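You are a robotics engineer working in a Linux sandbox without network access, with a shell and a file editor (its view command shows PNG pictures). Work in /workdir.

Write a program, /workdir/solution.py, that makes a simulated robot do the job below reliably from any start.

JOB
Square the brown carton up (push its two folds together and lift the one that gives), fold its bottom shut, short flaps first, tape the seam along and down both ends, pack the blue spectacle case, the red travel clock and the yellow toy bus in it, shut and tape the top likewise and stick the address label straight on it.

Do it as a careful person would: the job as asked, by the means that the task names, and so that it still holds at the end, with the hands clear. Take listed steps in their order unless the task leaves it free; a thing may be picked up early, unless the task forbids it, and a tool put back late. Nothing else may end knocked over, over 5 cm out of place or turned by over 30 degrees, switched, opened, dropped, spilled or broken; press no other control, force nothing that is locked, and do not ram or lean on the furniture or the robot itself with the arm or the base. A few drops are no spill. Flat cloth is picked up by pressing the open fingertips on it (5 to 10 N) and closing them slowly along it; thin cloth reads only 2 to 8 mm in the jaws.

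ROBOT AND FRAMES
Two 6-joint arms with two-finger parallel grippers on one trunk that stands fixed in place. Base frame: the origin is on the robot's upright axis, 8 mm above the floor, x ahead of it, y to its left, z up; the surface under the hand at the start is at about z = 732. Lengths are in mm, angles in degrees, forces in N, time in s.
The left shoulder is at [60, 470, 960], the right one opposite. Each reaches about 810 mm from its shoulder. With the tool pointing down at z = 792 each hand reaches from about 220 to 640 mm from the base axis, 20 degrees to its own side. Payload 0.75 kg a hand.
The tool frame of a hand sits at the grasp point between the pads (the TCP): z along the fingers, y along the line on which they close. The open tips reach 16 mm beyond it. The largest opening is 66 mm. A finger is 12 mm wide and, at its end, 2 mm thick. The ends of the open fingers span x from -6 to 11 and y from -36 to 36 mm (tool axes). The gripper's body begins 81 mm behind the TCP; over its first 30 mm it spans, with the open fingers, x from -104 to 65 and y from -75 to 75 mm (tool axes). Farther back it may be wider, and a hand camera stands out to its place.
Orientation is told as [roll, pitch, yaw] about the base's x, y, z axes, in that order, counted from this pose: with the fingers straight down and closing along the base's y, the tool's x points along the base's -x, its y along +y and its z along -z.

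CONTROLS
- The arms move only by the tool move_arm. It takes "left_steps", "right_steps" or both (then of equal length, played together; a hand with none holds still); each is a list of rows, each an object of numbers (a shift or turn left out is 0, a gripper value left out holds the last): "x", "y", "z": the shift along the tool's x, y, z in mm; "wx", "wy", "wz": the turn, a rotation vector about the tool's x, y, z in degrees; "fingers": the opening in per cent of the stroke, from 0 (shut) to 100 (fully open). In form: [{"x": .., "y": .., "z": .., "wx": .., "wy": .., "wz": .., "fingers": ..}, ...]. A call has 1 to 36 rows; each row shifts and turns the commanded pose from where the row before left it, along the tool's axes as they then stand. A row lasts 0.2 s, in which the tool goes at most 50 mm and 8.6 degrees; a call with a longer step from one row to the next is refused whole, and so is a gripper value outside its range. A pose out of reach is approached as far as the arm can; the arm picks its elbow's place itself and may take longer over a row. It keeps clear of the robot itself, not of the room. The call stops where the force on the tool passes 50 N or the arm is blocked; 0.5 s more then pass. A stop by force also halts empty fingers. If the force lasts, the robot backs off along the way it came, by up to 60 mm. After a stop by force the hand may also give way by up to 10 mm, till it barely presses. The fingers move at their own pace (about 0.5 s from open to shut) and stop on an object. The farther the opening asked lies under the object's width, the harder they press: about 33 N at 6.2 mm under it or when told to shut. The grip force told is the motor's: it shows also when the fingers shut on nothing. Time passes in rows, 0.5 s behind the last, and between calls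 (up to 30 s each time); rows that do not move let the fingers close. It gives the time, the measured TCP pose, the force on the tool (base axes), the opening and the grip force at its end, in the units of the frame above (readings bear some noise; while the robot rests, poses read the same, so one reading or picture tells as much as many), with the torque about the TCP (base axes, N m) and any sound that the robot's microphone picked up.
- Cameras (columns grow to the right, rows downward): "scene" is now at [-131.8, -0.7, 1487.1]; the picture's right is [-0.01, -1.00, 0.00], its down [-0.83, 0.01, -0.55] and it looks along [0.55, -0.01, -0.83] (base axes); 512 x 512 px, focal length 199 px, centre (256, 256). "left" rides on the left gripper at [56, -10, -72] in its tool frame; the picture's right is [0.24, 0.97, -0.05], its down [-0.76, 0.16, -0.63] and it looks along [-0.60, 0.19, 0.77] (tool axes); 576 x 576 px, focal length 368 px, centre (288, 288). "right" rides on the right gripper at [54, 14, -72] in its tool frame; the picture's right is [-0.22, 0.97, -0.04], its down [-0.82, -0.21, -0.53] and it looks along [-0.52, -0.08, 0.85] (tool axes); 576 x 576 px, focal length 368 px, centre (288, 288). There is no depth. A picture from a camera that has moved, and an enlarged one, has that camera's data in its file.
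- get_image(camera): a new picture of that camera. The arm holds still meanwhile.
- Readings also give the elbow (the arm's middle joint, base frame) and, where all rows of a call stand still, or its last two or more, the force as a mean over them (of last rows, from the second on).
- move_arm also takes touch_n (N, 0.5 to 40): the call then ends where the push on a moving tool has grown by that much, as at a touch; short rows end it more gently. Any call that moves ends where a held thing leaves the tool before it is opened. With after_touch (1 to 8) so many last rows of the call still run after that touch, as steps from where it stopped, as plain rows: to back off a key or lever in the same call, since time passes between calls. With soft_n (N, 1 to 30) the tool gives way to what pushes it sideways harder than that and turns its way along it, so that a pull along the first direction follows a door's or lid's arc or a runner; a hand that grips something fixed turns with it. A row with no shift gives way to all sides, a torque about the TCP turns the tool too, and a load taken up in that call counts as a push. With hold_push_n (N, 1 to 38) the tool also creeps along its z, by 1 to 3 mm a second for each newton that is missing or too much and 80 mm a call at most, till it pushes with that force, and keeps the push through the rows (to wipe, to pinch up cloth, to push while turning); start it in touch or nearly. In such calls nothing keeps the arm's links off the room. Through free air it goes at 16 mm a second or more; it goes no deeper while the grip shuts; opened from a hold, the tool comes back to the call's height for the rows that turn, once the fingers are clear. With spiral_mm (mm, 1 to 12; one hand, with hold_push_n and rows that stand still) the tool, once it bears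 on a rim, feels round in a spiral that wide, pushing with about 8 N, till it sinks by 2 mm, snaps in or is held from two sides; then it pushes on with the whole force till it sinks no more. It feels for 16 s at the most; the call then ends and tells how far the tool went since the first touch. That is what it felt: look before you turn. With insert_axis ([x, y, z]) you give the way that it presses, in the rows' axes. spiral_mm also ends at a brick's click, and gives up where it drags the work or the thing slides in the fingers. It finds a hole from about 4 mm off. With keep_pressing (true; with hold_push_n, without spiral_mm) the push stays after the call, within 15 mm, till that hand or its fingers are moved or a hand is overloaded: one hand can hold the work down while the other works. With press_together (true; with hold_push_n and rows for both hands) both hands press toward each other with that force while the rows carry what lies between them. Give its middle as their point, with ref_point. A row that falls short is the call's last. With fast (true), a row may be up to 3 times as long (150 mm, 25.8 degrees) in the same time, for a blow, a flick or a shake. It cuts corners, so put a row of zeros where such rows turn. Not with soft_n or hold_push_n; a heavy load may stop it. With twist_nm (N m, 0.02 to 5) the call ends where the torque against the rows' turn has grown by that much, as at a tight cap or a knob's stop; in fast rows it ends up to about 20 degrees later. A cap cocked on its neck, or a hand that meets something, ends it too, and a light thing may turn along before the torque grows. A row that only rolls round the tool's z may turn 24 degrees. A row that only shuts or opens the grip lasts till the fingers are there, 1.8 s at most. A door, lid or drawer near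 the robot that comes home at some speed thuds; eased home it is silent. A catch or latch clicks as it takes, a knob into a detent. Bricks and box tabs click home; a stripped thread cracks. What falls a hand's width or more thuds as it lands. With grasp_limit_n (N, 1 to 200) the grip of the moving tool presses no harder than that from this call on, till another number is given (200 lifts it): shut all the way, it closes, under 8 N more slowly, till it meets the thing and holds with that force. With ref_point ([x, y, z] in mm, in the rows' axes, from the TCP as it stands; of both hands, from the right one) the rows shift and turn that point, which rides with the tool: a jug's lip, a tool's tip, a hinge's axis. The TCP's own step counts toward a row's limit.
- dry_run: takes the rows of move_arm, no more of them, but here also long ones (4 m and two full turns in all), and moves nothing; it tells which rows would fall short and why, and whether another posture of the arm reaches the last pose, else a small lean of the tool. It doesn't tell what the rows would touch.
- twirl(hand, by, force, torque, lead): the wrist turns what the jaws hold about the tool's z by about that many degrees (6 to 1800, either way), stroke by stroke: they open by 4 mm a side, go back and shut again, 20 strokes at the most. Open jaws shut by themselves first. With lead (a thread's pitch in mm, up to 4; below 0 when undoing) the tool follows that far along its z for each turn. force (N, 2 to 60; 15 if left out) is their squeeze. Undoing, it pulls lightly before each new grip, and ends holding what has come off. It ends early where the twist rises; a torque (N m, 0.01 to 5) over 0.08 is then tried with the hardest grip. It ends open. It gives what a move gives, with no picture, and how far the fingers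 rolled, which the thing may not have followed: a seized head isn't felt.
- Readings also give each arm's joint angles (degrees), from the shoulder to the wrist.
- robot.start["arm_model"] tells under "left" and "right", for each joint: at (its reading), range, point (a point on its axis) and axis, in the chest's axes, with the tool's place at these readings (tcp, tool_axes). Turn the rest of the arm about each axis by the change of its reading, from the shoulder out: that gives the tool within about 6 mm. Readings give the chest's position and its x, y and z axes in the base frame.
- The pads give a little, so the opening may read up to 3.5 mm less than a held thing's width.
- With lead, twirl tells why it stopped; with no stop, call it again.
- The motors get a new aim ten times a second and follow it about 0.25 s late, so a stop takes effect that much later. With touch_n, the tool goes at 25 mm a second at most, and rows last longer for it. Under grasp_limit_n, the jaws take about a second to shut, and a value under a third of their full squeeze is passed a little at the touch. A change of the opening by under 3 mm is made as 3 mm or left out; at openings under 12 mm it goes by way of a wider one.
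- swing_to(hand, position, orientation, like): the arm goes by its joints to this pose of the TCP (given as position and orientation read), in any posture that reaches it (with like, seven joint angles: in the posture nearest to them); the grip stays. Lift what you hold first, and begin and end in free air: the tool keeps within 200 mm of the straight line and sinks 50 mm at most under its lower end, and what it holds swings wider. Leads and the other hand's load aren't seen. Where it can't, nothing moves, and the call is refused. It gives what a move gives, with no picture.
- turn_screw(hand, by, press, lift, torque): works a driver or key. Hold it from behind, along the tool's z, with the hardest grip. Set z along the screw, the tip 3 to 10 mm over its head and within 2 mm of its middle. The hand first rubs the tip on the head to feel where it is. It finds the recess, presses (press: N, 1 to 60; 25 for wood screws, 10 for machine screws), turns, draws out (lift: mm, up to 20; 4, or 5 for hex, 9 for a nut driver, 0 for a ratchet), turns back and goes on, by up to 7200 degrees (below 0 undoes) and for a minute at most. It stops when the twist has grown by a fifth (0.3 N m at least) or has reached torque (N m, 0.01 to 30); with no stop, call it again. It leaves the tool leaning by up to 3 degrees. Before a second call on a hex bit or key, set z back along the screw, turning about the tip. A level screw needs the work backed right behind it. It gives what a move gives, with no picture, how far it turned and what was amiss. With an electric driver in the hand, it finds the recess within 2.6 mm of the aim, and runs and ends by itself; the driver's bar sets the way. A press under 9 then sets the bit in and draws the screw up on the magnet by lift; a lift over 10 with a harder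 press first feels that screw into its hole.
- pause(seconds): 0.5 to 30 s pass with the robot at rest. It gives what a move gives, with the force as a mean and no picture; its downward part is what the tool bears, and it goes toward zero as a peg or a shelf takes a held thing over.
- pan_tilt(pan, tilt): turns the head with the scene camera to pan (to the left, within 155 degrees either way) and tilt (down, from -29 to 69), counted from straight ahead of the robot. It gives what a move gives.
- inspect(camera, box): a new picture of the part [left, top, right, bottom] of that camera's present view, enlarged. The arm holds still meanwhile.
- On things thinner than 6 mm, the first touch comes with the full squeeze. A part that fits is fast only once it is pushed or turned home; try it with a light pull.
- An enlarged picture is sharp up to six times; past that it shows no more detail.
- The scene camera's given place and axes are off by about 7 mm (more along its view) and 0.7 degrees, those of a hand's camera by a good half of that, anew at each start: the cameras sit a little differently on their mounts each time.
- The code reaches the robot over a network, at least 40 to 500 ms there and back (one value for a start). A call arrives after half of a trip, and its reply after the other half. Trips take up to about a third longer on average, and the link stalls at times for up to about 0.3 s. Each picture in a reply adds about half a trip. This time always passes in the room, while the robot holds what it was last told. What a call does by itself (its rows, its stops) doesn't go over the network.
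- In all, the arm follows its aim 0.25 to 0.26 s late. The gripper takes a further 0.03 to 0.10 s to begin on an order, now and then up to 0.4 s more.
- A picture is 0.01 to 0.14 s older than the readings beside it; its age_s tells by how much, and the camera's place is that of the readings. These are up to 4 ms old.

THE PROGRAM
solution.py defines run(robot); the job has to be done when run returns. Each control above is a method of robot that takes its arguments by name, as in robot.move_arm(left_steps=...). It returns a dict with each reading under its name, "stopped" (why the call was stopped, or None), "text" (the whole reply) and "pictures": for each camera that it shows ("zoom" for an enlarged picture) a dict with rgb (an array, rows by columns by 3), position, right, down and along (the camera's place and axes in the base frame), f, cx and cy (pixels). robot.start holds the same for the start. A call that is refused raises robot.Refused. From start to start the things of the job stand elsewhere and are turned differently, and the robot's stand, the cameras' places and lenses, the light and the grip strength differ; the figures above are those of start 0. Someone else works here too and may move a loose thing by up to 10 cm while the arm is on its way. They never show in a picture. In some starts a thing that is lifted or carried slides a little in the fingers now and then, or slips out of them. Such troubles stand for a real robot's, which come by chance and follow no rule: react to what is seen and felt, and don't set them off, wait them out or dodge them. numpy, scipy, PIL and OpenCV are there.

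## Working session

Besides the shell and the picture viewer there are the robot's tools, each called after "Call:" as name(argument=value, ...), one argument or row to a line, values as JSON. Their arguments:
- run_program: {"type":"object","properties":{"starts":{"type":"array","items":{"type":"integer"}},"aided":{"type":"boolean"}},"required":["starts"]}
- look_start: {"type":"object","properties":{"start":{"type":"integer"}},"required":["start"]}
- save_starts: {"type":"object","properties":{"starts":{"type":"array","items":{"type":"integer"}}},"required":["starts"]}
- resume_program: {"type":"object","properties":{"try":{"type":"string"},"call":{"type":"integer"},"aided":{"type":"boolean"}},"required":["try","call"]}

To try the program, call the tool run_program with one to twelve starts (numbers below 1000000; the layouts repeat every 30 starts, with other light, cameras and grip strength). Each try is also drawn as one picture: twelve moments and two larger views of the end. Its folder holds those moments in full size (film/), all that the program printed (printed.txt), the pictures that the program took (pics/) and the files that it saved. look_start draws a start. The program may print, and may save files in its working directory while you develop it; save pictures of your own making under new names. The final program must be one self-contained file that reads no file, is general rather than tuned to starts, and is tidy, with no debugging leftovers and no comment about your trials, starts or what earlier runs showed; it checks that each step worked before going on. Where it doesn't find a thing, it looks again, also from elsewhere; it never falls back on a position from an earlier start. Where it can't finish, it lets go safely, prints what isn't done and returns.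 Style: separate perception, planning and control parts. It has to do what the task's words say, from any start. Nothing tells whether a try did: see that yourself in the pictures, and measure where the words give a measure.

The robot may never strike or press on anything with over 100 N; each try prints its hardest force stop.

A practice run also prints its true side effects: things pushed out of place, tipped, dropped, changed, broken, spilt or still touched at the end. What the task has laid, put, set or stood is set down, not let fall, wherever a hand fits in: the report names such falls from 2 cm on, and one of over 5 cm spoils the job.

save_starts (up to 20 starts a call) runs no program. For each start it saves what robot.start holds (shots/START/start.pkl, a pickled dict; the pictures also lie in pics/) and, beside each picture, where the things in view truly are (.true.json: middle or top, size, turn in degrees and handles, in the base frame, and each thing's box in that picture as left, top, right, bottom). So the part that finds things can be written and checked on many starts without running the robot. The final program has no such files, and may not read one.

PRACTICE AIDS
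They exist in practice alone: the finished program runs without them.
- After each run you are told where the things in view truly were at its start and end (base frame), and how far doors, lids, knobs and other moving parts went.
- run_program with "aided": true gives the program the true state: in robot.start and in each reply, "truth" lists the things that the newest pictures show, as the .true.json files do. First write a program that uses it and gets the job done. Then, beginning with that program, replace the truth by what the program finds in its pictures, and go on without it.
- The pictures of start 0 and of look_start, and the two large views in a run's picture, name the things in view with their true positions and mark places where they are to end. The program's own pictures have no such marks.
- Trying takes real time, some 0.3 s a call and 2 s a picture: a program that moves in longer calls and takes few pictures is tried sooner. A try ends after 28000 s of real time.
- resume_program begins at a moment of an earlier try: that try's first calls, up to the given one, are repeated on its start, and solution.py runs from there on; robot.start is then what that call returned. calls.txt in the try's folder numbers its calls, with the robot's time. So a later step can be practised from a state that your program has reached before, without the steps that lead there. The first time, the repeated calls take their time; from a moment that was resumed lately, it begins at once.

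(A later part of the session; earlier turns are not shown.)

```bash
cd /workdir; cat src/q_job.py
```

```text
class Folding(Squaring):
    """Standing the tube up, and bending its flaps."""

    def look_over(self, guess, **latitude):
        """Find the carton with both hands out of the way."""
        self.scene.carton = guess
        self.park(*SIDES)
        return self.find_carton(guess, **latitude)

    def carry_by_flap(self):
        """Lift the open tube by a flap and stand it, that flap on top, where it can be worked on."""
        def slacks(site, boxes):
            yield Blocks(boxes).gaps(hanging(site).pose.at(site.base.local(site.outline())) + 25 * UP).min() / 8
            yield from closing_slacks(scene, site._replace(corner=90.0), boxes)
            yield plan_lift_by_flap(carton, site.base, boxes).slack

        scene, carton = self.scene, self.scene.carton
        site = self.clear_site([carton._replace(base=base, lying=False) for base in sites(scene.table)], slacks)
        near, grasp, lifted, above, down = plan_lift_by_flap(carton, site.base, scene.boxes()).needed
        self.travel('right', near, 50)
        self.check_unmoved(carton, shear=10)
        self.rig.move(step=10, right=grasp)
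        self.grasp('right', Carton, Load.held_by(down, [site.box, hanging(site)], CARTON_WEIGHT), BOARD)
        self.rig.move(step=15, right=lifted)
        self.check_hold('right')
        self.travel('right', above)
        self.set_down('right', down, 21)
        self.release('right', 40)
        self.withdraw('right', 60)
        if self.look_over(site, shear=20, bend=15, shapes=site.tumbled()).lying:
            raise Mishap('the carton has fallen over')

    @persistent
    def stand_up(self):
        if self.look_over(self.scene.carton, shear=20, shapes=self.scene.carton.tumbled()).lying:
            self.carry_by_flap()

    def squeeze(self, holds, force=0.0, step=14, off=0.0):
        goals = {side: [hold.goal(side, force, off) for hold in holds] for side in SIDES}
        if not self.rig.move(step=step, turn=5, **goals):
            raise Mishap('the hands were stopped at the carton')
        if force and sum(arm.shortfall @ unit(arm.push) for arm in self.arms.values()) < -20:
            raise Mishap('the hands have missed or lost the carton')

    def carry(self, site):
        """Take the carton between both hands, let it hang from them and set it down on a site."""
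        carton = self.scene.carton
        force = 14.0 if carton.full else 9.5
        first, *between, last = plan_carrying(carton, site, self.scene.boxes()).needed
        self.travel_both({side: first.raised(50).goal(side, off=18) for side in SIDES})
        self.check_unmoved(carton)
        for push, off, step in ((0, 18, 14), (0, 0, 6), (force, 0, 5)):
            self.squeeze([first], push, step, off)
        self.squeeze(between[:1], force, step=5)
        if carton.lying != site.lying:
            self.squeeze([between[0].twisted(angle) for angle in (*TWISTS, *TWISTS, 0)], force)
        self.squeeze(between[1:], force, step=10)
        for height in range(15, -12, -5):
            self.squeeze([last.raised(height)], force, step=4)
            if max(arm.shortfall[2] for arm in self.arms.values()) < -3:
                break
        self.scene.carton = site
        self.squeeze([last.raised(height + 3)], step=6)
        self.squeeze([last, last.raised(50)], off=18)
        self.look_over(site, bend=15, shapes=site.tumbled() if carton.lying or site.lying else ())

    def tow(self, site):
        """Slide the standing carton to a site by one of its flaps."""
        carton = self.scene.carton
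        side, (near, pinch, *along, away) = plan_towing(carton, site, self.scene.boxes()).needed
        self.park(OTHER[side])
        self.travel(side, near, 40)
        self.check_unmoved(carton)
        self.rig.move(step=10, **{side: pinch})
        self.grasp(side, Carton, NO_LOAD, BOARD)
        self.rig.move(step=8, turn=3, **{side: [pose.shifted(4 * UP) for pose in along]})
        self.scene.carton = site
        self.release(side, 40)
        self.rig.move(step=12, **{side: away})
        self.look_over(site, bend=30)

    def bring_to_site(self, options, needs):
        """Have the carton stand at the first of some options at which needs(scene, carton, boxes) are met."""
        def slacks(site, boxes):
            yield from needs(self.scene, site, boxes)
            if site is not carton:
                yield 2 * (plan_towing(carton, site, boxes) or plan_carrying(carton, site, boxes)).slack

        carton = self.scene.carton
        site = self.clear_site(options, slacks)
        if site is not carton:
            bring = self.tow if plan_towing(carton, site, self.scene.boxes()) else self.carry
            bring(site)

    def has_room(self, needs, but=()):
        return least(functools.partial(needs, self.scene, boxes=self.scene.boxes(but)))(self.scene.carton) > 0

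    def settle(self, needs):
        """The carton, brought elsewhere if some needs are met there but not where it stands."""
        with contextlib.suppress(Cramped):
            for _ in range(3):
                carton = self.scene.carton
                if not carton.lying and self.has_room(needs):
                    break
                if carton.lying and carton.open_ended:
                    self.carry_by_flap()
                else:
                    options = [carton._replace(base=base, lying=False) for base in sites(self.scene.table)]
                    self.bring_to_site([carton] * (not carton.lying) + options, needs)
        return self.scene.carton

    def push_through(self, ways):
        """Lead both hands through their goals; at a jam they go back.

        One that trails pushes harder, and one that holds the carton down follows where it gives."""
        efforts, given = dict.fromkeys(SIDES, 1.0), dict.fromkeys(SIDES, 0.0)
        for index in range(1, len(ways['left'])):
            for side, arm in self.arms.items():
                holds = max(arm.push[2], ways[side][index].push[2]) <= -HOLD
                given[side] = holds * np.clip(given[side] + arm.shortfall[2], 0, 16)
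            goals = {side: way[index]._replace(pose=way[index].pose.shifted(-given[side] * UP))
                     for side, way in ways.items()}
            for _ in range(4):
                moved = self.rig.move(step=9, **{side: goal._replace(push=efforts[side] * goal.push)
                                                 for side, goal in goals.items()})
                trails = {side: max(np.dot([unit(goal.push), -UP], self.arms[side].shortfall))
                          for side, goal in goals.items() if goal.push.any() and goal.push[2] > -HOLD}
                slow = [side for side, trail in trails.items() if trail > 9 and efforts[side] < 2.1
                        and abs(unit(goals[side].push)[2]) < 0.98]
                if not (moved and slow):
                    break
                efforts.update({side: efforts[side] + 0.3 for side in slow})
            if not moved or max(trails.values(), default=0) > 24:
                self.rig.move(step=9, **{side: [goal._replace(width=None) for goal in way[:max(index - 1, 1)][::-1]]
                                         for side, way in ways.items()})
                return False
        return True

    def bend_flaps(self, planner, needs, rests, pinches=None):
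        """Carry out a stroke of both hands, whose last two goals lead away again; gives the angles of the flaps.

        `rests` tells at what angles it should leave which flaps."""
        def all_needs(scene, carton, boxes):
            yield from needs(scene, carton, boxes)
            yield planner(carton, boxes).slack

        carton = self.scene.carton if planner(self.scene.carton, self.scene.boxes()) else self.settle(all_needs)
        ways = planner(carton, self.scene.boxes()).needed
        self.travel_both({side: way[0] for side, way in ways.items()})
        self.check_unmoved(carton)
        flaps = carton.flaps
        if self.push_through({side: way[:-2] for side, way in ways.items()}):
            flaps = vec(*[rests.get(k, angle) for k, angle in enumerate(flaps)])
            if pinches:
                self.rig.grip(**pinches)
                self.rig.grip(**dict.fromkeys(pinches, WIDEST))
            self.rig.move(step=12, **{side: way[-2:] for side, way in ways.items()})
        self.scene.carton = carton._replace(flaps=np.min([carton.flaps, flaps, np.zeros(4)], 0))
        self.park(*SIDES)
        return self.find_carton(carton._replace(flaps=flaps, corner=89.0), bend=100).flaps[list(rests)]

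    def set_square(self):
        """An open tube that has sprung back askew would wedge its flaps."""
        for beyond in (2, 8, 30):
            carton, planner = self.scene.carton, functools.partial(plan_shearing, beyond=beyond)
            is_open = not carton.under and carton.flaps.max() < 60
            if is_open and abs(carton.corner - 90) > 3 + beyond / 6 and planner(carton, self.scene.boxes()):
                self.bend_flaps(planner, closing_slacks, {})

    def fold_singly(self):
        """Push in the short flaps that stand, where their forces would not balance each other."""
        for side, k in SHORT_FLAPS.items():
            if self.scene.carton.flaps[k] < 35:
                self.bend_flaps(functools.partial(plan_one_short_flap, side=side), closing_slacks, {k: HALF_SHUT})

    @persistent
    def pinch_short_flaps(self, pinches):
        """Fold both flaps in and pinch one or both far past square, so that they stay down."""
        self.set_square()
        rests = {k: 90 if side in pinches else max(self.scene.carton.flaps[k], HALF_SHUT)
                 for side, k in SHORT_FLAPS.items()}
        angles = self.bend_flaps(functools.partial(plan_short_flaps, pinching=pinches), closing_slacks, rests, pinches)
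        if angles.min() < 35:
            self.set_square()
            self.fold_singly()
            raise Mishap('a short flap did not go in')
        return angles

    def fold_short_flaps(self):
        """The bottom's must not rise inside. Of the top's, only one can be pinched past what is packed."""
        for attempt, allowed in enumerate((1, 3, 5, 8, 11, 16)):
            carton = self.scene.carton
            if carton.under:
                pinches = {'right' if attempt % 3 == 2 else 'left': 8 if attempt else 11}
                lacking = 90 - self.pinch_short_flaps(pinches).max()
            else:
                pinches = {side: 14 if 45 < carton.flaps[k] < 86 else 19 for side, k in SHORT_FLAPS.items()}
                lacking = np.maximum(90 - self.pinch_short_flaps(pinches), 0).sum() - 6
            if lacking < allowed:
                return
        raise Trouble('the short flaps do not stay down')

    @persistent
    def fold_long_flaps(self):
        """False if they jam against the short ones."""
        carton = self.scene.carton
        holder = min(SIDES, key=lambda side: carton.flaps[SHORT_FLAPS[side]])
        planner = functools.partial(plan_first_long_flap, holder=holder)
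        if carton.under and max(carton.flaps[[FRONT, BACK]]) < 38 and planner(carton, self.scene.boxes()):
            if self.bend_flaps(planner, closing_slacks, {LONG_FLAPS[OTHER[holder]]: FOLDED}).max() < 28:
                return False
        angles = self.bend_flaps(plan_long_flaps, closing_slacks, {FRONT: FOLDED, BACK: FOLDED})
        if angles.min() < 34 and angles.max() > 20:
            raise Mishap('the long flaps do not stay in')
        return angles.max() > 20

    @persistent
    def fold_shut(self):
        self.fold_short_flaps()
        if not self.fold_long_flaps():
            raise Mishap('the long flaps jam')

    @persistent
    def spread_flaps(self):
        if self.bend_flaps(plan_spreading, filling_slacks, {FRONT: SPREAD, BACK: SPREAD}).max() > SPREAD + 11:
            raise Mishap('the long flaps do not stay apart')

    @persistent
    def turn_over(self):
        """Lay the carton on its side, and then stand it on its taped end."""
        carton = self.look_over(self.scene.carton, shapes=self.scene.carton.tumbled())
        if not carton.under:
            self.bring_to_site([shape for base in sites(self.scene.table)
                                for shape in carton._replace(base=base).tumbled() if shape.lying], site_slacks)
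        if not self.scene.carton.under or self.settle(filling_slacks).lying or not self.scene.carton.under:
            raise Mishap('the carton has not come round')
```

```bash
cd /workdir; ls runs/151_start247/pics/*.png | tail -22; ls runs/151_start255/pics/*.png | tail -22; cat src/g_scene.py
```

```text
runs/151_start247/pics/500_zoom.png
runs/151_start247/pics/515_zoom.png
runs/151_start247/pics/518_zoom.png
runs/151_start247/pics/532_zoom.png
runs/151_start247/pics/535_zoom.png
runs/151_start247/pics/552_zoom.png
runs/151_start247/pics/555_zoom.png
runs/151_start247/pics/570_zoom.png
runs/151_start247/pics/574_zoom.png
runs/151_start247/pics/590_zoom.png
runs/151_start247/pics/593_zoom.png
runs/151_start247/pics/612_zoom.png
runs/151_start247/pics/613_zoom.png
runs/151_start247/pics/614_zoom.png
runs/151_start247/pics/615_zoom.png
runs/151_start247/pics/618_scene.png
runs/151_start247/pics/619_zoom.png
runs/151_start247/pics/620_zoom.png
runs/151_start247/pics/623_scene.png
runs/151_start247/pics/624_zoom.png
runs/151_start247/pics/625_zoom.png
runs/151_start247/pics/628_scene.png
runs/151_start255/pics/426_zoom.png
runs/151_start255/pics/428_zoom.png
runs/151_start255/pics/444_zoom.png
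runs/151_start255/pics/445_zoom.png
runs/151_start255/pics/446_zoom.png
runs/151_start255/pics/448_right.png
runs/151_start255/pics/450_zoom.png
runs/151_start255/pics/451_zoom.png
runs/151_start255/pics/455_zoom.png
runs/151_start255/pics/469_zoom.png
runs/151_start255/pics/473_zoom.png
runs/151_start255/pics/481_zoom.png
runs/151_start255/pics/482_zoom.png
runs/151_start255/pics/483_zoom.png
runs/151_start255/pics/485_zoom.png
runs/151_start255/pics/488_scene.png
runs/151_start255/pics/489_zoom.png
runs/151_start255/pics/490_zoom.png
runs/151_start255/pics/493_scene.png
runs/151_start255/pics/494_zoom.png
runs/151_start255/pics/495_zoom.png
runs/151_start255/pics/498_scene.png
# ======================================================================================
# Perception: the whole scene
# ======================================================================================

ITEMS = (CASE, BUS, CLOCK)
# The parts of the tape's way: their x and their z in the carton's rim frame.
SEAM, LEFT_END, RIGHT_END = (steps(96, 6), [BOARD]), ([-END], range(-50, -8)), ([END], range(-46, -10))


def tape_contrast(picture, carton, xs, zs):
    """How much warmer or redder a part of the tape's way is than the board to either side, at each of its points."""
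    pixels = picture.project(carton.rim.at(grid(xs, zs, (-42, -12, 0, 12, 42))[:, (0, 2, 1)]))
    colours = Colours(picture, carton.middle)
    across = np.array([sample(tint, pixels).reshape(-1, 5) for tint in (colours.warmth, 2 * colours.redness)])
    return (across[..., 1:4].max(2) - across[..., ::4].max(2)).max(0)


def shows_tape(picture, carton, part):
    contrast = tape_contrast(picture, carton, *part)
    log('tape', f0(100 * np.percentile(contrast, (0, 50, 100))))
    return np.median(contrast) > 0.15 and contrast.min() > 0.07


class Scene:
    """Where everything was last seen. `view(point, reach)` takes a picture."""

    def __init__(self, calibration, view):
        self.calibration, self.view = calibration, view
        self.things, self.carton = {}, None
        self.taken, self.gun_droops = set(), False

    @property
    def table(self):
        return self.calibration.table

    @property
    def feeder(self):
        return Box(self.things[LABEL].pose, vec(-36, -60, 0), vec(86, 60, FEEDER_HEIGHT))

    @property
    def overhang(self):
        """The label's free end, and the room that it may droop into."""
        return Box(self.things[LABEL].pose, vec(-58, -38, 48), vec(0, 38, FEEDER_HEIGHT))

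    def solids(self, kind):
        """Of the table, only its front edge."""
        if kind is TABLE:
            return [self.things[TABLE].pose.at(grid(TABLE.low[:1], steps(TABLE.high[1], 50), (0, -40)))]
        return self.things[kind].solids() + ([self.feeder.corners()] if kind is LABEL else [])

    def edge_distance(self, points):
        """How far inside the table's edges each point lies."""
        return (TABLE.high - np.abs(self.things[TABLE].pose.local(points)))[..., :2].min(-1)

    def places(self, middle, reach, step):
        places = area(vec(*middle[:2], self.table), reach, reach, step)
        return places[self.edge_distance(places) > 10]

    def fixtures(self):
        """Boxes round all that has to stay where it is, but for the gun."""
        leaflet = self.things[LEAFLET].pose
        board = Box(leaflet @ Pose(np.zeros(3), rot_y(30)), vec(-3, -213, -80), vec(150, 213, 304))
        return [board, self.feeder, self.overhang, ROBOT_PLATE, *ARM_BASES]

    def boxes(self, but=()):
        loose = self.lying(kind for kind in (GUN, *ITEMS) if kind not in but)
        return self.fixtures() + [box for thing in loose for box in thing.boxes()]

    def imagined(self, carton=None, without=None):
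        """The scene with the carton elsewhere, or without an item."""
        scene = copy.copy(self)
        scene.carton, scene.taken = carton or self.carton, self.taken | {without}
        return scene

    def lying(self, kinds):
        """Those of some things that are known to lie on the table."""
        return [self.things[kind] for kind in kinds if kind in self.things and kind not in self.taken]

    def top(self, lowered=0.0):
        return Box(upright(0, 0, self.table - lowered, 0), vec(-2e3, -2e3, -500), vec(2e3, 2e3, 0))

    def survey(self):
        """Find what is on the table; gives the name of the first thing that is missing, but for the items."""
        def find(finder, kind, places):
            thing = self._masked(finder, kind).find(kind, places)
            self.things.update({kind: thing} if thing else {})
            return thing

        self.things, self.carton, ahead = {}, None, vec(480, -170, self.table)
        whole = Finder(self.view(ahead, 860), ahead)
        whole.edges.ignore(grown(whole.picture.hidden, 8))
        for kind, offset, reach in ((LEAFLET, (160, -130, 0), (200, 380)), (TABLE, (80, -10, 0), (170, 320))):
            if not find(whole, kind, area(ahead + offset, *reach, 8)):
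                return kind.name
        left, right = (Finder(self.view(point, reach), point) for point, reach in
                       zip(self.things[TABLE].pose.at([(-130, 330, 0), (-130, -200, 0)]), (400, 460)))
        for finder, kind in ((left, LABEL), (left, CASE), (left, CLOCK), (left, BUS), (right, GUN)):
            if not find(finder, kind, self.places(finder.near, 440, 6)) and kind not in ITEMS:
                return kind.name
        edges = self._masked(right, Carton).edges
        edges.ignore_grain()
        self.carton = match_carton(edges, Carton.flat(upright(*right.near + (-30, 250, 0), -90)), 280, 60, 0, 0)
        return None if edges.quality(self.carton.lines(edges.picture))[0] > 0.11 else 'carton'

    def _masked(self, finder, sought):
        """A finder that is blind to the things that could be taken for the one sought."""
        others = set(self.things) - self.taken - {sought, sought not in ITEMS and TABLE, sought is GUN and LEAFLET}
        finder.ignore([solid for other in others for solid in self.solids(other)])
        finder.ignore(self.carton.solids() if self.carton else [])
        return finder

    def is_gone(self, kind):
        """Whether a thing's outline is missing where the hand leaves it in view."""
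        thing = self.things[kind]
        finder = self._masked(Finder(self.view(thing.middle, 130 + 0.4 * thing.size[0]), thing.middle), kind)
        quality, length = finder.edges.quality(thing.lines(finder.picture))
        log('there', round(quality, 2), round(length))
        return length > 40 and quality < 0.18

    def find_in(self, picture, kind, near, reach):
        """Find a thing in a picture, within some mm of a point."""
        finder, places = self._masked(Finder(picture, near), kind), self.places(near, reach, 5)
        found = [finder.find(each, places) for each in (FLAT_GUNS + GUNS_ON_EDGE if kind is GUN else [kind])]
        log('fits', [each and round(each.score, 2) for each in found])
        thing = max(filter(None, found), key=lambda each: each.score + 0.04 * (each.kind is GUN_ON_ROLL), default=None)
        if thing:
            old, alike = self.things.get(kind, thing), {CLOCK: 90, CASE: 180, BUS: 180}.get(kind, 360)
            yaw = old.pose.yaw + wrap(thing.pose.yaw - old.pose.yaw, alike)
            self.things[kind] = thing = thing._replace(pose=upright(*thing.pose.p, yaw))
        log('found', kind.name, thing and (f0(thing.middle), round(thing.pose.yaw), round(thing.score, 2)))
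        return thing

    def suppose_under(self, kind, point):
        """Take a thing to have fallen from a point."""
        if kind in self.things:
            thing = self.things[kind]
            self.things[kind] = thing._replace(pose=thing.pose.shifted((point - thing.middle) * (1, 1, 0)))

    def look_for(self, kind):
        """Find a thing again: near where it was, else farther off and then in a closer picture."""
        def look(reach):
            old = self.things[kind]
            return self.find_in(self.view(old.middle, reach + 0.4 * old.size[0]), kind, old.middle, reach)

        was, found = self.things[kind], look(130)
        if found and norm(found.middle - was.middle) < 90:
            return found
        found = (look(320) or found) and (look(60) or kind not in ITEMS and self.things[kind])
        self.things[kind] = found or was
        return found

    def look_at_gun(self, guess):
        """The pose of the gun in the hand, where it can turn about the jaws and slide between them."""
        def build(v):
            turned = guess @ Pose(GUN_GRIP + v[:3], from_rotvec(v[3:])) @ upright(*-GUN_GRIP, 0)
            return Thing(GUN.face, turned, np.ones(3), 0)

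        def judge(v, level):
            return finder.score(build(v), level) - ((v / (90, 20, 60, 20, 400, 60)) ** 2).sum()

        middle = guess.at((200, 0, 30))
        finder = Finder(self.view(middle, 230), middle)
        starts = [(judge(v, 0), *v) for v in grid(steps(10, 10), [0], steps(6, 6), [0], steps(48, 3), steps(6, 6))]
        values, score = max((climb(judge, start, (4, 3, 4, 3, 3, 2)) for start in distinct(starts, 3, 8)),
                            key=lambda fit: fit[1])
        log('gun', f1(values), round(score, 2))
        return build(values).pose if score > 0.6 else None

    def _paper(self, picture, near):
        """The mask of what shows of the leaflet, whose drawings of cartons are not to be taken for the real one."""
        scale, leaflet = picture.scale(near), picture.cover(self.things[LEAFLET].solids())
        return grown(grown(leaflet & (Colours(picture, near).pale > 0.7), 40 * scale), -46 * scale)

    def _is_carton(self, edges, carton, guess, enough):
        """A shut carton shows few edges. They will do if it is just where it is expected, or if its tape shows."""
        quality, length = edges.quality(carton.lines(edges.picture))
        expected = np.all(np.less(carton.base.gap(guess.base), (12, 6)))
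        possible = min(Blocks(self.fixtures()).gaps(carton.outline()).min(), self.edge_distance(carton.middle)) > -20
        known = carton.shut and (expected or np.median(tape_contrast(edges.picture, carton, *SEAM)) > 0.2)
        return possible and quality > (0.05 if known else enough) and length > 450

    def look_at_carton(self, guess, shear=10, bend=0, shapes=()):
        """Find the carton near a guess, else farther from it; of several possible shapes, the one that fits best."""
        for reach, turn, enough in ((119, 32, 0.17), (252, 64, 0.11)):
            picture = self.view(guess.middle, 160 + reach)
            edges = Edges(picture, guess.middle)
            edges.ignore(self._paper(picture, guess.middle))
            edges.ignore_grain()
            fits = sorted((match_carton(edges, shape, reach, turn, shear, 0) for shape in shapes),
                          key=lambda fit: -edges.total(fit.lines(picture).counted_once(picture), 1))
            for fit in fits[:2] or [guess]:
                carton = match_carton(edges, fit, reach, turn, shear, 0 if fit.shut else bend)
                if self._is_carton(edges, carton, guess, enough):
                    self.carton = carton
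                    return carton
        return None

    def seam_is_taped(self):
        """Whether there is tape along the seam and down the left end."""
        picture = self.view(self.carton.middle, 180)
        return all(shows_tape(picture, self.carton, part) for part in (SEAM, LEFT_END))

    def is_packed(self, kind):
        """Whether an item was last over the open carton, and its colour shows inside."""
        carton = self.carton
        if carton.box.distance(self.things[kind].middle) > 30:
            return False
        picture = self.view(carton.middle, 180)
        colours = Colours(picture, carton.middle)
        inside = picture.project(carton.base.at(grid(steps(100, 3), steps(66, 3), (50,))))
        patch = grid(steps(50, 10), [0], (-30, -20, -10))
        walls = picture.project(np.vstack([carton.hinge(k).at(patch) for k in range(4)]))
        board = np.percentile(sample(colours.yellowness, walls), 80)
        shown = {CASE: sample(colours.blue, inside) > 0.3, CLOCK: sample(colours.red, inside) > 0.9,
                 BUS: sample(colours.yellowness, inside) > board + 0.27}
        log('packed', [int(v.sum()) for v in shown.values()])
        return shown[kind].sum() > 35

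    def look_at_label(self, guess):
        """The label's pose on the carton's top, or None. It is told by the part that no fingers hold up."""
        flat_part = Kind(LABEL.name, [grid((-15, LABEL_LENGTH / 2), (-LABEL_WIDTH / 2, LABEL_WIDTH / 2), (0,))],
                         {'pale': grid((-5, 20, 50), (-32, 32), (0,))}, guess.yaw + steps(40, 8), 0.7)
        label = Finder(self.view(guess.p, 180), guess.p).find(flat_part, area(guess.at((21, 0, 0)), 45, 45, 5))
        log('label', label and (f1(guess.local(label.pose.p)), round(label.pose.yaw - guess.yaw, 1), round(label.score, 2)))
        return label and label.pose
```

```bash
cd /workdir; cat src/j_plan_flaps.py
```

```text
# ======================================================================================
# Planning: folding, taping and carrying
# ======================================================================================

SHORT_FLAPS = {'left': LEFT, 'right': RIGHT}
LONG_FLAPS = {'left': BACK, 'right': FRONT}
PINCH_DEPTH = 27.0
HOLD = 19.0                         # the force with which a hand holds the carton down
HALF_SHUT = 58.0                    # where a short flap rests that has been pushed in but not pinched
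SPREAD, FOLDED = -38.0, 47.0        # where the long flaps rest for packing, and once they have been folded down


def inward(frame, side):
    """The heading from a hand's end of the carton to its middle."""
    return frame.yaw + 90 - 90 * SIDES[side]


class Flap:
    """One free flap of the standing carton, to be bent inward (sense 1) or outward (-1) by a fingertip.

    The fingertip is so far along the hinge from its middle. The open tube's short flaps need a long lever,
    since their edges have to wedge it square."""

    def __init__(self, carton, k, sense, along=0.0):
        self.hinge = carton._replace(corner=90).hinge(k) @ upright(along, 0, 0, 0)
        self.rest, self.sense = carton.flaps[k], sense
        self.length, self.radius = (LENGTH, 46.0) if k in (FRONT, BACK) else (WIDTH, 37.0 if carton.under else 52.0)

    def spot(self, angle, off=0.0):
        """Where the fingertip touches the flap at some angle, or stands off it."""
        return self.hinge.at(rot_x(-angle) @ (0, -BOARD / 2 - self.sense * (BOARD + off), self.radius))

    def push(self, angle):
        """The force that holds it there. The crease is elastic at first and then yields."""
        moment = np.clip(0.049 * self.sense * (angle - self.rest), 0, max(0.31 + 0.018 * self.sense * angle, 0))
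        return self.hinge.R @ rot_x(-angle) @ EY * self.sense * moment * self.length / self.radius

    def stroke(self, angles):
        """Spots and pushes that come down beside the flap and bend it through some angles.

        A flap that leans against the stroke is first carried upright by its edge."""
        leaning = max(-self.sense * self.rest, 0)
        out, low = 25 + FLAP * sin(leaning), FLAP * cos(leaning) - 26
        way = [((out, 70 if self.sense > 0 and leaning < 10 else 100), NO_PUSH), ((out, low), NO_PUSH),
               ((out - 12, low + 2), NO_PUSH), ((14, self.radius), self.push(0))]
        return ([(self.hinge.at((0, -self.sense * beside, height)), push) for (beside, height), push in way]
                + [(self.spot(angle), self.push(angle)) for angle in angles])


def over_short_flap(carton, side):
    """Tool axes with the jaws closing along the seam."""
    return [tool_axes(inward(carton.base, side), lean, SIDES[side] * roll)
            for lean, roll in around((14, 20, 8, 26), (-90, 90))]


def over_long_flap(carton, side, leans, cants):
    """Tool axes that lean in from a hand's end of the carton, and a little from its side."""
    return [carton.base.R @ rot_x(-SIDES[side] * cant) @ tool_axes(90 - 90 * SIDES[side], lean)
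            for lean, cant in around(leans, cants)]


def plan_shearing(carton, boxes, beyond):
    """The hands push on the end walls along the open tube's longer diagonal, till it is so far beyond square."""
    def spots(shape):
        return {side: shape.hinge(k).at((40 * sense, -BOARD - 5, -12)) for side, k in SHORT_FLAPS.items()}

    def ways(side):
        ahead = unit(first[OTHER[side]] - first[side])
        stroke = ((-28, 90, 0), (-22, 0, 0), (0, 0, 0), (way / 2, 0, 1), (way, 0, 2), (-22, 0, 0), (-28, 90, 0))
        for cant, plumb in itertools.product((0, 18), over_short_flap(carton, side)):
            axes = from_rotvec(cant * carton.base.R[:, 0]) @ plumb
            yield [Goal(tip_pose(first[side] + far * ahead + height * UP, axes), 0, force * ahead)
                   for far, height, force in stroke]

    sense = np.copysign(1, 90 - carton.corner)
    first, last = spots(carton), spots(carton._replace(corner=90 + sense * beyond))
    way = (norm(first['left'] - first['right']) - norm(last['left'] - last['right'])) / 2
    return choose_ways(ways, boxes, 0)


def plan_short_flaps(carton, boxes, pinching=SIDES):
    """Each hand folds its short flap in with one finger. One that is to pinch it ends astride of flap and wall."""
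    def ways(side):
        flap, pinches = Flap(carton, SHORT_FLAPS[side], 1, 0 if carton.under else 10), side in pinching
        depth, widths = PINCH_DEPTH if pinches else 4, pinches * np.array([0] * 5 + [45] + [WIDEST] * 7)
        spots = flap.stroke((25, 50, 70, 85, 92))
        spots += [(flap.hinge.at((0, inside, height)), -down * UP) for inside, height, down in
                  ((37, -depth, 6), (34, -depth, 6), (42, 0, 0), (42, 80, 0))]
        for axes in over_short_flap(carton, side):
            closing = axes[:, 1] * np.sign(axes[:, 1] @ flap.hinge.R[:, 1])
            yield [Goal(tip_pose(spot - closing * width / 2 - 6 * axes[:, 0], axes), width, push)
                   for (spot, push), width in zip(spots, widths)]

    return choose_ways(ways, boxes)


def plan_one_short_flap(carton, boxes, side):
    """One hand folds its short flap in, while the other backs the far wall."""
    plan, other = plan_short_flaps(carton, boxes, ()), OTHER[side]
    if plan:
        start, hinge = plan.option[other][0], Flap(carton, SHORT_FLAPS[other], 1).hinge
        beside, against = (Goal(tip_pose(hinge.at((0, -out, -12)), start.pose.R), 0) for out in (25, BOARD + 2))
        backing = [against._replace(push=goal.push * (-1, -1, 0)) for goal in plan.option[side][2:-2]]
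        plan.option[other] = [start, beside, *backing, beside, start]
    return plan


def long_strokes(carton, side, along=0.0):
    """Ways in which a hand can fold its long flap down, pushing it so far along the seam from its middle."""
    flap = Flap(carton, LONG_FLAPS[side], 1, along)
    spots = flap.stroke((15, 30, 45, 60, 75, 92)) + [(flap.spot(55, 6), NO_PUSH), (flap.spot(65, 70), NO_PUSH)]
    for axes in over_long_flap(carton, side, (35, 40, 28), (12, 22)):
        yield [Goal(tip_pose(spot, axes), 0, push) for spot, push in spots]


def in_turn(plan, carton, holder):
    """A plan in which one hand goes first, and then holds the carton down against the other's push."""
    if not plan:
        return plan
    first, second = plan.option[holder], plan.option[OTHER[holder]]
    hold = first[-3]._replace(push=carton.base.R @ (0, -2 * SIDES[holder], -HOLD))
    return plan._replace(option={holder: first[:-2] + [hold] * (len(second) - 3) + first[-2:],
                                 OTHER[holder]: second[:1] * (len(first) - 3) + second})


def plan_long_flaps(carton, boxes):
    """The hands push the long flaps down from opposite sides, so that the carton stays where it is."""
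    plan = choose_ways(functools.partial(long_strokes, carton), boxes, 0)
    ahead = carton.flaps[BACK] - carton.flaps[FRONT]
    return in_turn(plan, carton, 'left' if ahead > 0 else 'right') if abs(ahead) > 20 else plan


def plan_first_long_flap(carton, boxes, holder):
    """One hand keeps its short flap down, which would jam the long ones, while the other folds its long flap.

    The holder's fingers lie so flat that they bear on the end wall, which holds the carton in place."""
    def ways(side):
        if side == holder:
            for lean in (68, 62, 56, 50, 44):
                above, down = pressing(carton.rim.at((-84 * sign, 34 * sign, (lean - 70) / 2)),
                                       tool_axes(inward(carton.base, side), lean), 26, -8 * UP, 95)
                yield [above, down, down._replace(push=NO_PUSH), above]
        else:
            for along in (60, 40, 20, 0):
                yield from long_strokes(carton, side, -along)

    sign = SIDES[holder]
    return in_turn(choose_ways(ways, boxes, 26), carton, holder)


def plan_spreading(carton, boxes):
    """The hands bend the long flaps outward, to make room for a hand between them."""
    def ways(side):
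        flap = Flap(carton, LONG_FLAPS[side], -1)
        back = [(flap.spot(SPREAD + 8), NO_PUSH), (flap.hinge.at((0, 0, 100)), NO_PUSH)]
        for axes in over_long_flap(carton, side, (28, 32, 22), (8, 14)):
            yield [Goal(tip_pose(spot, axes), 0, push) for spot, push in flap.stroke((-25, -50, -72)) + back]

    return choose_ways(ways, boxes, 0)


def pressing(spot, axes, width, push, height=60):
    return [Goal(tip_pose(spot + height * UP, axes), width), Goal(tip_pose(spot, axes), width, push)]


def plan_seam_hold(carton, boxes):
    """The left hand presses both long flaps down, with a finger on either side of the seam."""
    spot, push = carton.rim.at((-45, 0, BOARD)), carton.base.R @ (1, 0, -15)
    return Room('left', boxes).choose(pressing(spot, tool_axes(carton.base.yaw, lean), WIDEST, push, 85)
                                      for lean in (34, 40, 28))


def plan_side_hold(carton, boxes):
    """The left hand steadies the carton from beside the seam, clear of the gun; firmly, or the roller would turn it."""
    spot, push = carton.rim.at((-20, 50, BOARD)), carton.base.R @ (-3, -2, -28)
    return Room('left', boxes, 0).choose(pressing(spot, tool_axes(carton.base.yaw - turn, lean, -90), 0, push, 30)
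                                         for turn, lean in around((60, 75), (42, 50)))


def stepping_off(hold):
    """The way out of that hold. The board may cling to the lower fingertip, so the hand rolls onto the other one."""
    def rolled(roll, width, height):
        axes = hold.R @ rot_z(roll)
        other = -width * axes[:, 1]
        return Goal(tip_pose(hold.at(TIP) + other / 2 + (height + max(-other[2], 0)) * UP, axes), width)

    return [rolled(0, 0, 1), *(rolled(roll, 30, 3) for roll in (0, 30, 60, 90, 125)), rolled(125, 30, 35)]


GUN_WEIGHT, CARTON_WEIGHT, ITEM_WEIGHT = 4.7, 1.0, 0.8
GUN_LEANS = (38, 35)    # of the fingers on the handle, for the wrist to follow the whole seam
DROOPED = 58            # the lean at which the handle meets the hand, if the grip is too weak for the gun's weight


def gun_grasp(lean=GUN_LEANS[0]):
    """The tool in the gun's frame."""
    return Pose(GUN_GRIP, tool_axes(0, lean, 180))


def gun_load(grasp):
    boxes = Thing(GUN, upright(0, 0, 0, 0), np.ones(3), 0).boxes()
    return Load.held_by(grasp, boxes, GUN_WEIGHT, ROLLER)


class Track(namedtuple('Track', 'x z normal pitch off', defaults=[0.0])):
    """A point of the tape's way in the carton's rim frame, the tilt of the surface there and that of the gun.

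    The roller presses on the point, or stands off it by so much."""

    FORCES = {90: 7.0, 0: 11.0, -90: 9.0}
    GIVE = 4.0      # of carton and jaws under these forces

    def gun(self, carton):
        axes = rot_y(self.pitch) @ np.column_stack([-UP, EX, -EY])
        roller = vec(self.x, 0, self.z) + (ROLLER_RADIUS + self.off) * rot_y(self.normal) @ UP
        return carton.rim @ Pose(roller - axes @ ROLLER, axes)

    def inward(self, carton):
        return -carton.rim.R @ rot_y(self.normal) @ UP

    def goal(self, carton, seat, effort=1.0):
        """The goal for the right hand, given the tool's pose in the gun's frame."""
        force = 0.0 if self.off else effort * self.FORCES[self.normal]
        return Goal(self.gun(carton) @ seat, None, force * self.inward(carton))

    def sunk(self, carton, gun):
        """How much deeper than it can be the roller seems to be, for a pose that the gun is thought to have."""
        return (gun.at(ROLLER) - self.gun(carton).at(ROLLER)) @ self.inward(carton) - self.GIVE

    def felt(self, carton, gun):
        """That pose put right. At an end wall, the gun has most likely turned in the jaws."""
        if self.normal:
            lever = gun.R @ np.cross(UP, ROLLER - GUN_GRIP) @ self.inward(carton)
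            turn = -0.7 * np.degrees(self.sunk(carton, gun) / lever)
            gun = gun @ upright(*GUN_GRIP, turn) @ upright(*-GUN_GRIP, 0)
        return gun.shifted(-self.sunk(carton, gun) * self.inward(carton))


BESIDE_RIGHT_END = Track(END, -10, 90, 6, 45)
ONTO_RIGHT_END = [Track(END, -56, 90, 6, off) for off in (30, 8)]
# The tape's way, in stretches that are each long enough for the tape to be heard coming off the roll.
UP_AND_OVER = [[Track(END, -56, 90, 6), Track(END, -39, 90, 6)],
               [Track(END, -39, 90, 6), Track(END, -10, 90, 6)],
               [Track(END, 24, 90, 6), Track(END - 13, BOARD, 0, 3, 7), Track(END - 13, BOARD, 0, 3),
                Track(60, BOARD, 0, 1)],
               [Track(60, BOARD, 0, 1), Track(15, BOARD, 0, 0)]]
ON_AND_DOWN = [[Track(15, BOARD, 0, 0), Track(-35, BOARD, 0, -14)],
               [Track(-35, BOARD, 0, -14), Track(-85, BOARD, 0, -30)],
               [Track(-END - 20, BOARD, 0, -44), Track(-END, -14, -90, -52), Track(-END, -33, -90, -52)],
               [Track(-END, -33, -90, -52), Track(-END, -58, -90, -52)]]
CUTS = [Track(-END, -58, -90, pitch) for pitch in (-34, -26)]      # tilted back, the gun sets its blade on the tape
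BACK_OVER = [Track(-END, -54, -90, -36, 16), Track(-END, 15, -90, -34, 20), Track(-END - 15, BOARD, 0, -26, 35),
             Track(0, BOARD, 0, 0, 30), Track(END + 45, BOARD, 0, 6, 20)]


def taping_slack(carton, boxes, seat):
    ends = [stretch[-1] for stretch in UP_AND_OVER + ON_AND_DOWN]
    tracks = [ONTO_RIGHT_END[0], UP_AND_OVER[0][0], *ends, CUTS[-1], *BACK_OVER[:3]]
    return Room('right', boxes, 26, gun_load(seat)).slack([track.goal(carton, seat) for track in tracks])


def plan_gun_halt(scene, seat):
    """A pose in the open between the carton and the gun's place, with the hand upright and the roller low."""
    room = Room('right', scene.boxes(but=[GUN]) + [scene.carton.box, scene.top()], 26, gun_load(seat))
    axes = rot_z(-90) @ rot_y(GUN_LEANS[0])
    return room.choose((scene.carton.base @ Pose(vec(END + x, y, 60) - axes @ ROLLER, axes) @ seat
                        for x, y in around((110, 150, 190), (-110, -70, -30))), 25)


def plan_end_view(carton, boxes):
    """A pose from which the right hand's camera sees the end wall that the head's camera cannot."""
    return Room('right', boxes).choose(carton.rim @ tip_pose((END + off, 0, 25), tool_axes(180, lean))
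                                       for off, lean in around((70, 45), (25, 35)))


def site_slacks(scene, carton, boxes):
    """What has to hold for the carton to be set down at a new place, and taken up again.

    At need, one corner may jut out a little."""
    if carton.base is not scene.carton.base:
        points = carton.outline()
        yield scene.edge_distance(points[points[:, 2] < carton.base.p[2] + 10]).min() / 50 + 0.7
        yield Blocks(boxes).gaps(points).min() / 18 - 0.2
        yield scene.overhang.distance(points).min() / 25 - 0.3
    yield (1 if carton.lying else 2) * plan_squeeze(pivots(carton, carton._replace(lying=False))[:1], boxes).slack


def taping_slacks(scene, carton, boxes):
    """What has to hold for the carton to be taped where it stands, with the gun's face in view, and taken away."""
    yield (heading(BESIDE_RIGHT_END.gun(carton).at(ROLLER) - EYE) - carton.base.yaw) / 8 - 0.25
    yield from site_slacks(scene, carton, boxes)
    yield taping_slack(carton, boxes, gun_grasp())
    if scene.gun_droops or carton.base is not scene.carton.base:
        yield 2 * taping_slack(carton, boxes, gun_grasp(DROOPED))
    yield plan_seam_hold(carton, boxes).slack
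    yield plan_side_hold(carton, boxes).slack


def closing_slacks(scene, carton, boxes):
    """The same for it to be folded shut first."""
    yield from taping_slacks(scene, carton, boxes)
    yield plan_short_flaps(carton, boxes).slack
    yield plan_long_flaps(carton, boxes).slack


def plan_towing(carton, site, boxes):
    """The hand, and its poses, that nears a long flap, pinches it and slides the carton to a site by it."""
    def way(side, k, turn, roll):
        flap = carton.base.inverse() @ carton.hinge(k) @ Pose(np.zeros(3), rot_x(-carton.flaps[k]))
        axes = tool_axes(0, 0, roll) @ rot_y(turn)
        beyond, pinch = (flap @ tip_pose((0, -BOARD / 2, height), axes) for height in (FLAP + 25, 34))
        return side, [carton.base @ beyond, *[base @ pinch for base in bases], site.base @ beyond]

    bases = [carton.base.toward(site.base, share) for share in np.linspace(0, 1, 5)]
    gaps = np.array([Blocks(boxes).gaps(carton._replace(base=base).outline()) for base in bases])
    if carton.lying or site.lying or (gaps < np.minimum(gaps[0] - 3, 8)).any():
        return Choice(None, 0.0)
    ways = (way(side, k, turn, roll) for turn in either_way(30, 15) for side in SIDES for k in (FRONT, BACK)
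            for roll in (0, 180) if carton.flaps[k] < 60)
    return best_of(ways, lambda option: Room(option[0], boxes, 40).slack(option[1]))


TWISTS = (9, -9)


class Squeeze(namedtuple('Squeeze', 'frame axes')):
    """The carton pinched at its end walls between a corner of each hand's shut fingers, about which it can swing.

    The frame is level and midway between the hands, and `axes` are those of each tool in it."""

    def goal(self, side, force=0.0, off=0.0):
        sign, axes = SIDES[side], self.axes[side]
        corner = max(SHUT_TIP @ axes.T, key=lambda point: sign * point[0])
        push = force * (sign * self.frame.R[:, 0] + 0.07 * UP)
        return Goal(self.frame @ Pose(-sign * (END + off) * EX - corner, axes), 0, push)

    def raised(self, height):
        return self._replace(frame=self.frame.shifted(height * UP))

    def twisted(self, angle):
        """With the hands turned against each other, so that their friction does not keep the carton from swinging."""
        return self._replace(axes={side: rot_x(SIDES[side] * angle) @ axes for side, axes in self.axes.items()})


@functools.lru_cache(maxsize=None)
def squeezing_axes(side):
    """The ways to turn a hand so that only the outer edge of one fingertip meets the swinging carton.

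    Those come first in which just a corner of that edge bears."""
    def is_clear(axes):
        points = Squeeze(upright(0, 0, 0, 0), {side: axes}).goal(side).pose.at(hand_points(0))
        radii = np.hypot(points[:, 1], points[:, 2])
        return abs(axes[0, 1]) > 0.55 and ((-SIDES[side] * points[:, 0] > END + 0.1 * radii - 1) | (radii > 150)).all()

    options = around((-20, 20, -40, 0, 40, -30, 30), (55, 48, 63, 71), (0, 180, 45, -45, 135, -135, 90, -90))
    clear = filter(is_clear, (tool_axes(90 - 90 * SIDES[side] + turn, lean, roll) for turn, lean, roll in options))
    return sorted(clear, key=lambda axes: abs(axes[0, 0]) < 0.24)


def pivots(carton, site):
    """The frame at which the carton is pinched so that it hangs as it is to rest on a site, and that frame there."""
    first, last = (upright(*shape.middle, wrap(shape.base.yaw + 45, 180) - 45) for shape in (carton, site))
    before, after = (shape.tube.R[:, 2] @ frame.R[:, 1] for shape, frame in ((carton, first), (site, last)))
    if site.lying:
        return first @ upright(0, 40 * after, -10, 0), last @ upright(0, 10 * after, 40, 0)
    height = 24 if carton.full else 32
    return first @ upright(0, height * before, height * (not carton.lying), 0), last @ upright(0, 0, height, 0)


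def plan_squeeze(frames, boxes, twists=()):
    """The holds at some frames, for hands that come down to the first, twist at the next and rise from the last."""
    def way(side, axes):
        holds = [Squeeze(frame, {side: axes}) for frame in frames]
        coming, going = ([hold.raised(height).goal(side, off=18) for height in (50, 0)]
                         for hold in (holds[0], holds[-1]))
        if len(holds) == 1:
            return coming + [holds[0].goal(side)]
        holds = holds[:2] + [holds[1].twisted(angle) for angle in twists] + holds[2:-1] + [holds[-1].raised(-6)]
        return coming + [hold.goal(side) for hold in holds] + going[::-1]

    chosen, slack = {}, 1.0
    for side in SIDES:
        room = Room(side, boxes, 0)
        choice = best_of(squeezing_axes(side), lambda axes: room.slack(way(side, axes)))
        if not choice:
            return choice
        chosen[side], slack = choice.option, min(slack, choice.slack)
    return Choice([Squeeze(frame, chosen) for frame in frames], slack)


def plan_carrying(carton, site, boxes):
    """The holds through which the hands take the carton to a site. There it may rest on a face next to its present one.

    While both its ends are open, it would fold up between the hands."""
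    if carton.open_ended:
        return Choice(None, 0.0)
    ends, blocks = pivots(carton, site), Blocks(boxes)
    swing = 8 if carton.lying == site.lying else 40
    hanging = np.vstack([ends[1].local(site.outline()) @ rot_x(angle) for angle in (-swing, 0, swing)])
    for clearance in (0 if carton.full else 18, 70, 110):
        level = site.base.p[2] + clearance - hanging[:, 2].min()
        up, over = (frame.shifted((level - frame.p[2]) * UP) for frame in ends)
        between = [up.toward(over, share) for share in np.linspace(0, 1, int(up.gap(over)[0] / 50) + 2)]
        if min(blocks.gaps(frame.at(hanging)).min() for frame in between) > 12:
            return plan_squeeze([ends[0], *between, ends[1]], boxes, TWISTS * (carton.lying != site.lying))
    return Choice(None, 0.0)
```

```bash
cd /workdir/dev; R=../runs/151_start247/pics; S=../runs/151_start255/pics; python3 mont.py 4 400 $R/570_zoom.png $R/590_zoom.png $R/593_zoom.png $R/612_zoom.png $R/614_zoom.png $R/618_scene.png $S/455_zoom.png $S/469_zoom.png $S/473_zoom.png $S/481_zoom.png $S/483_zoom.png $S/488_scene.png
```

```text
(no output)
```

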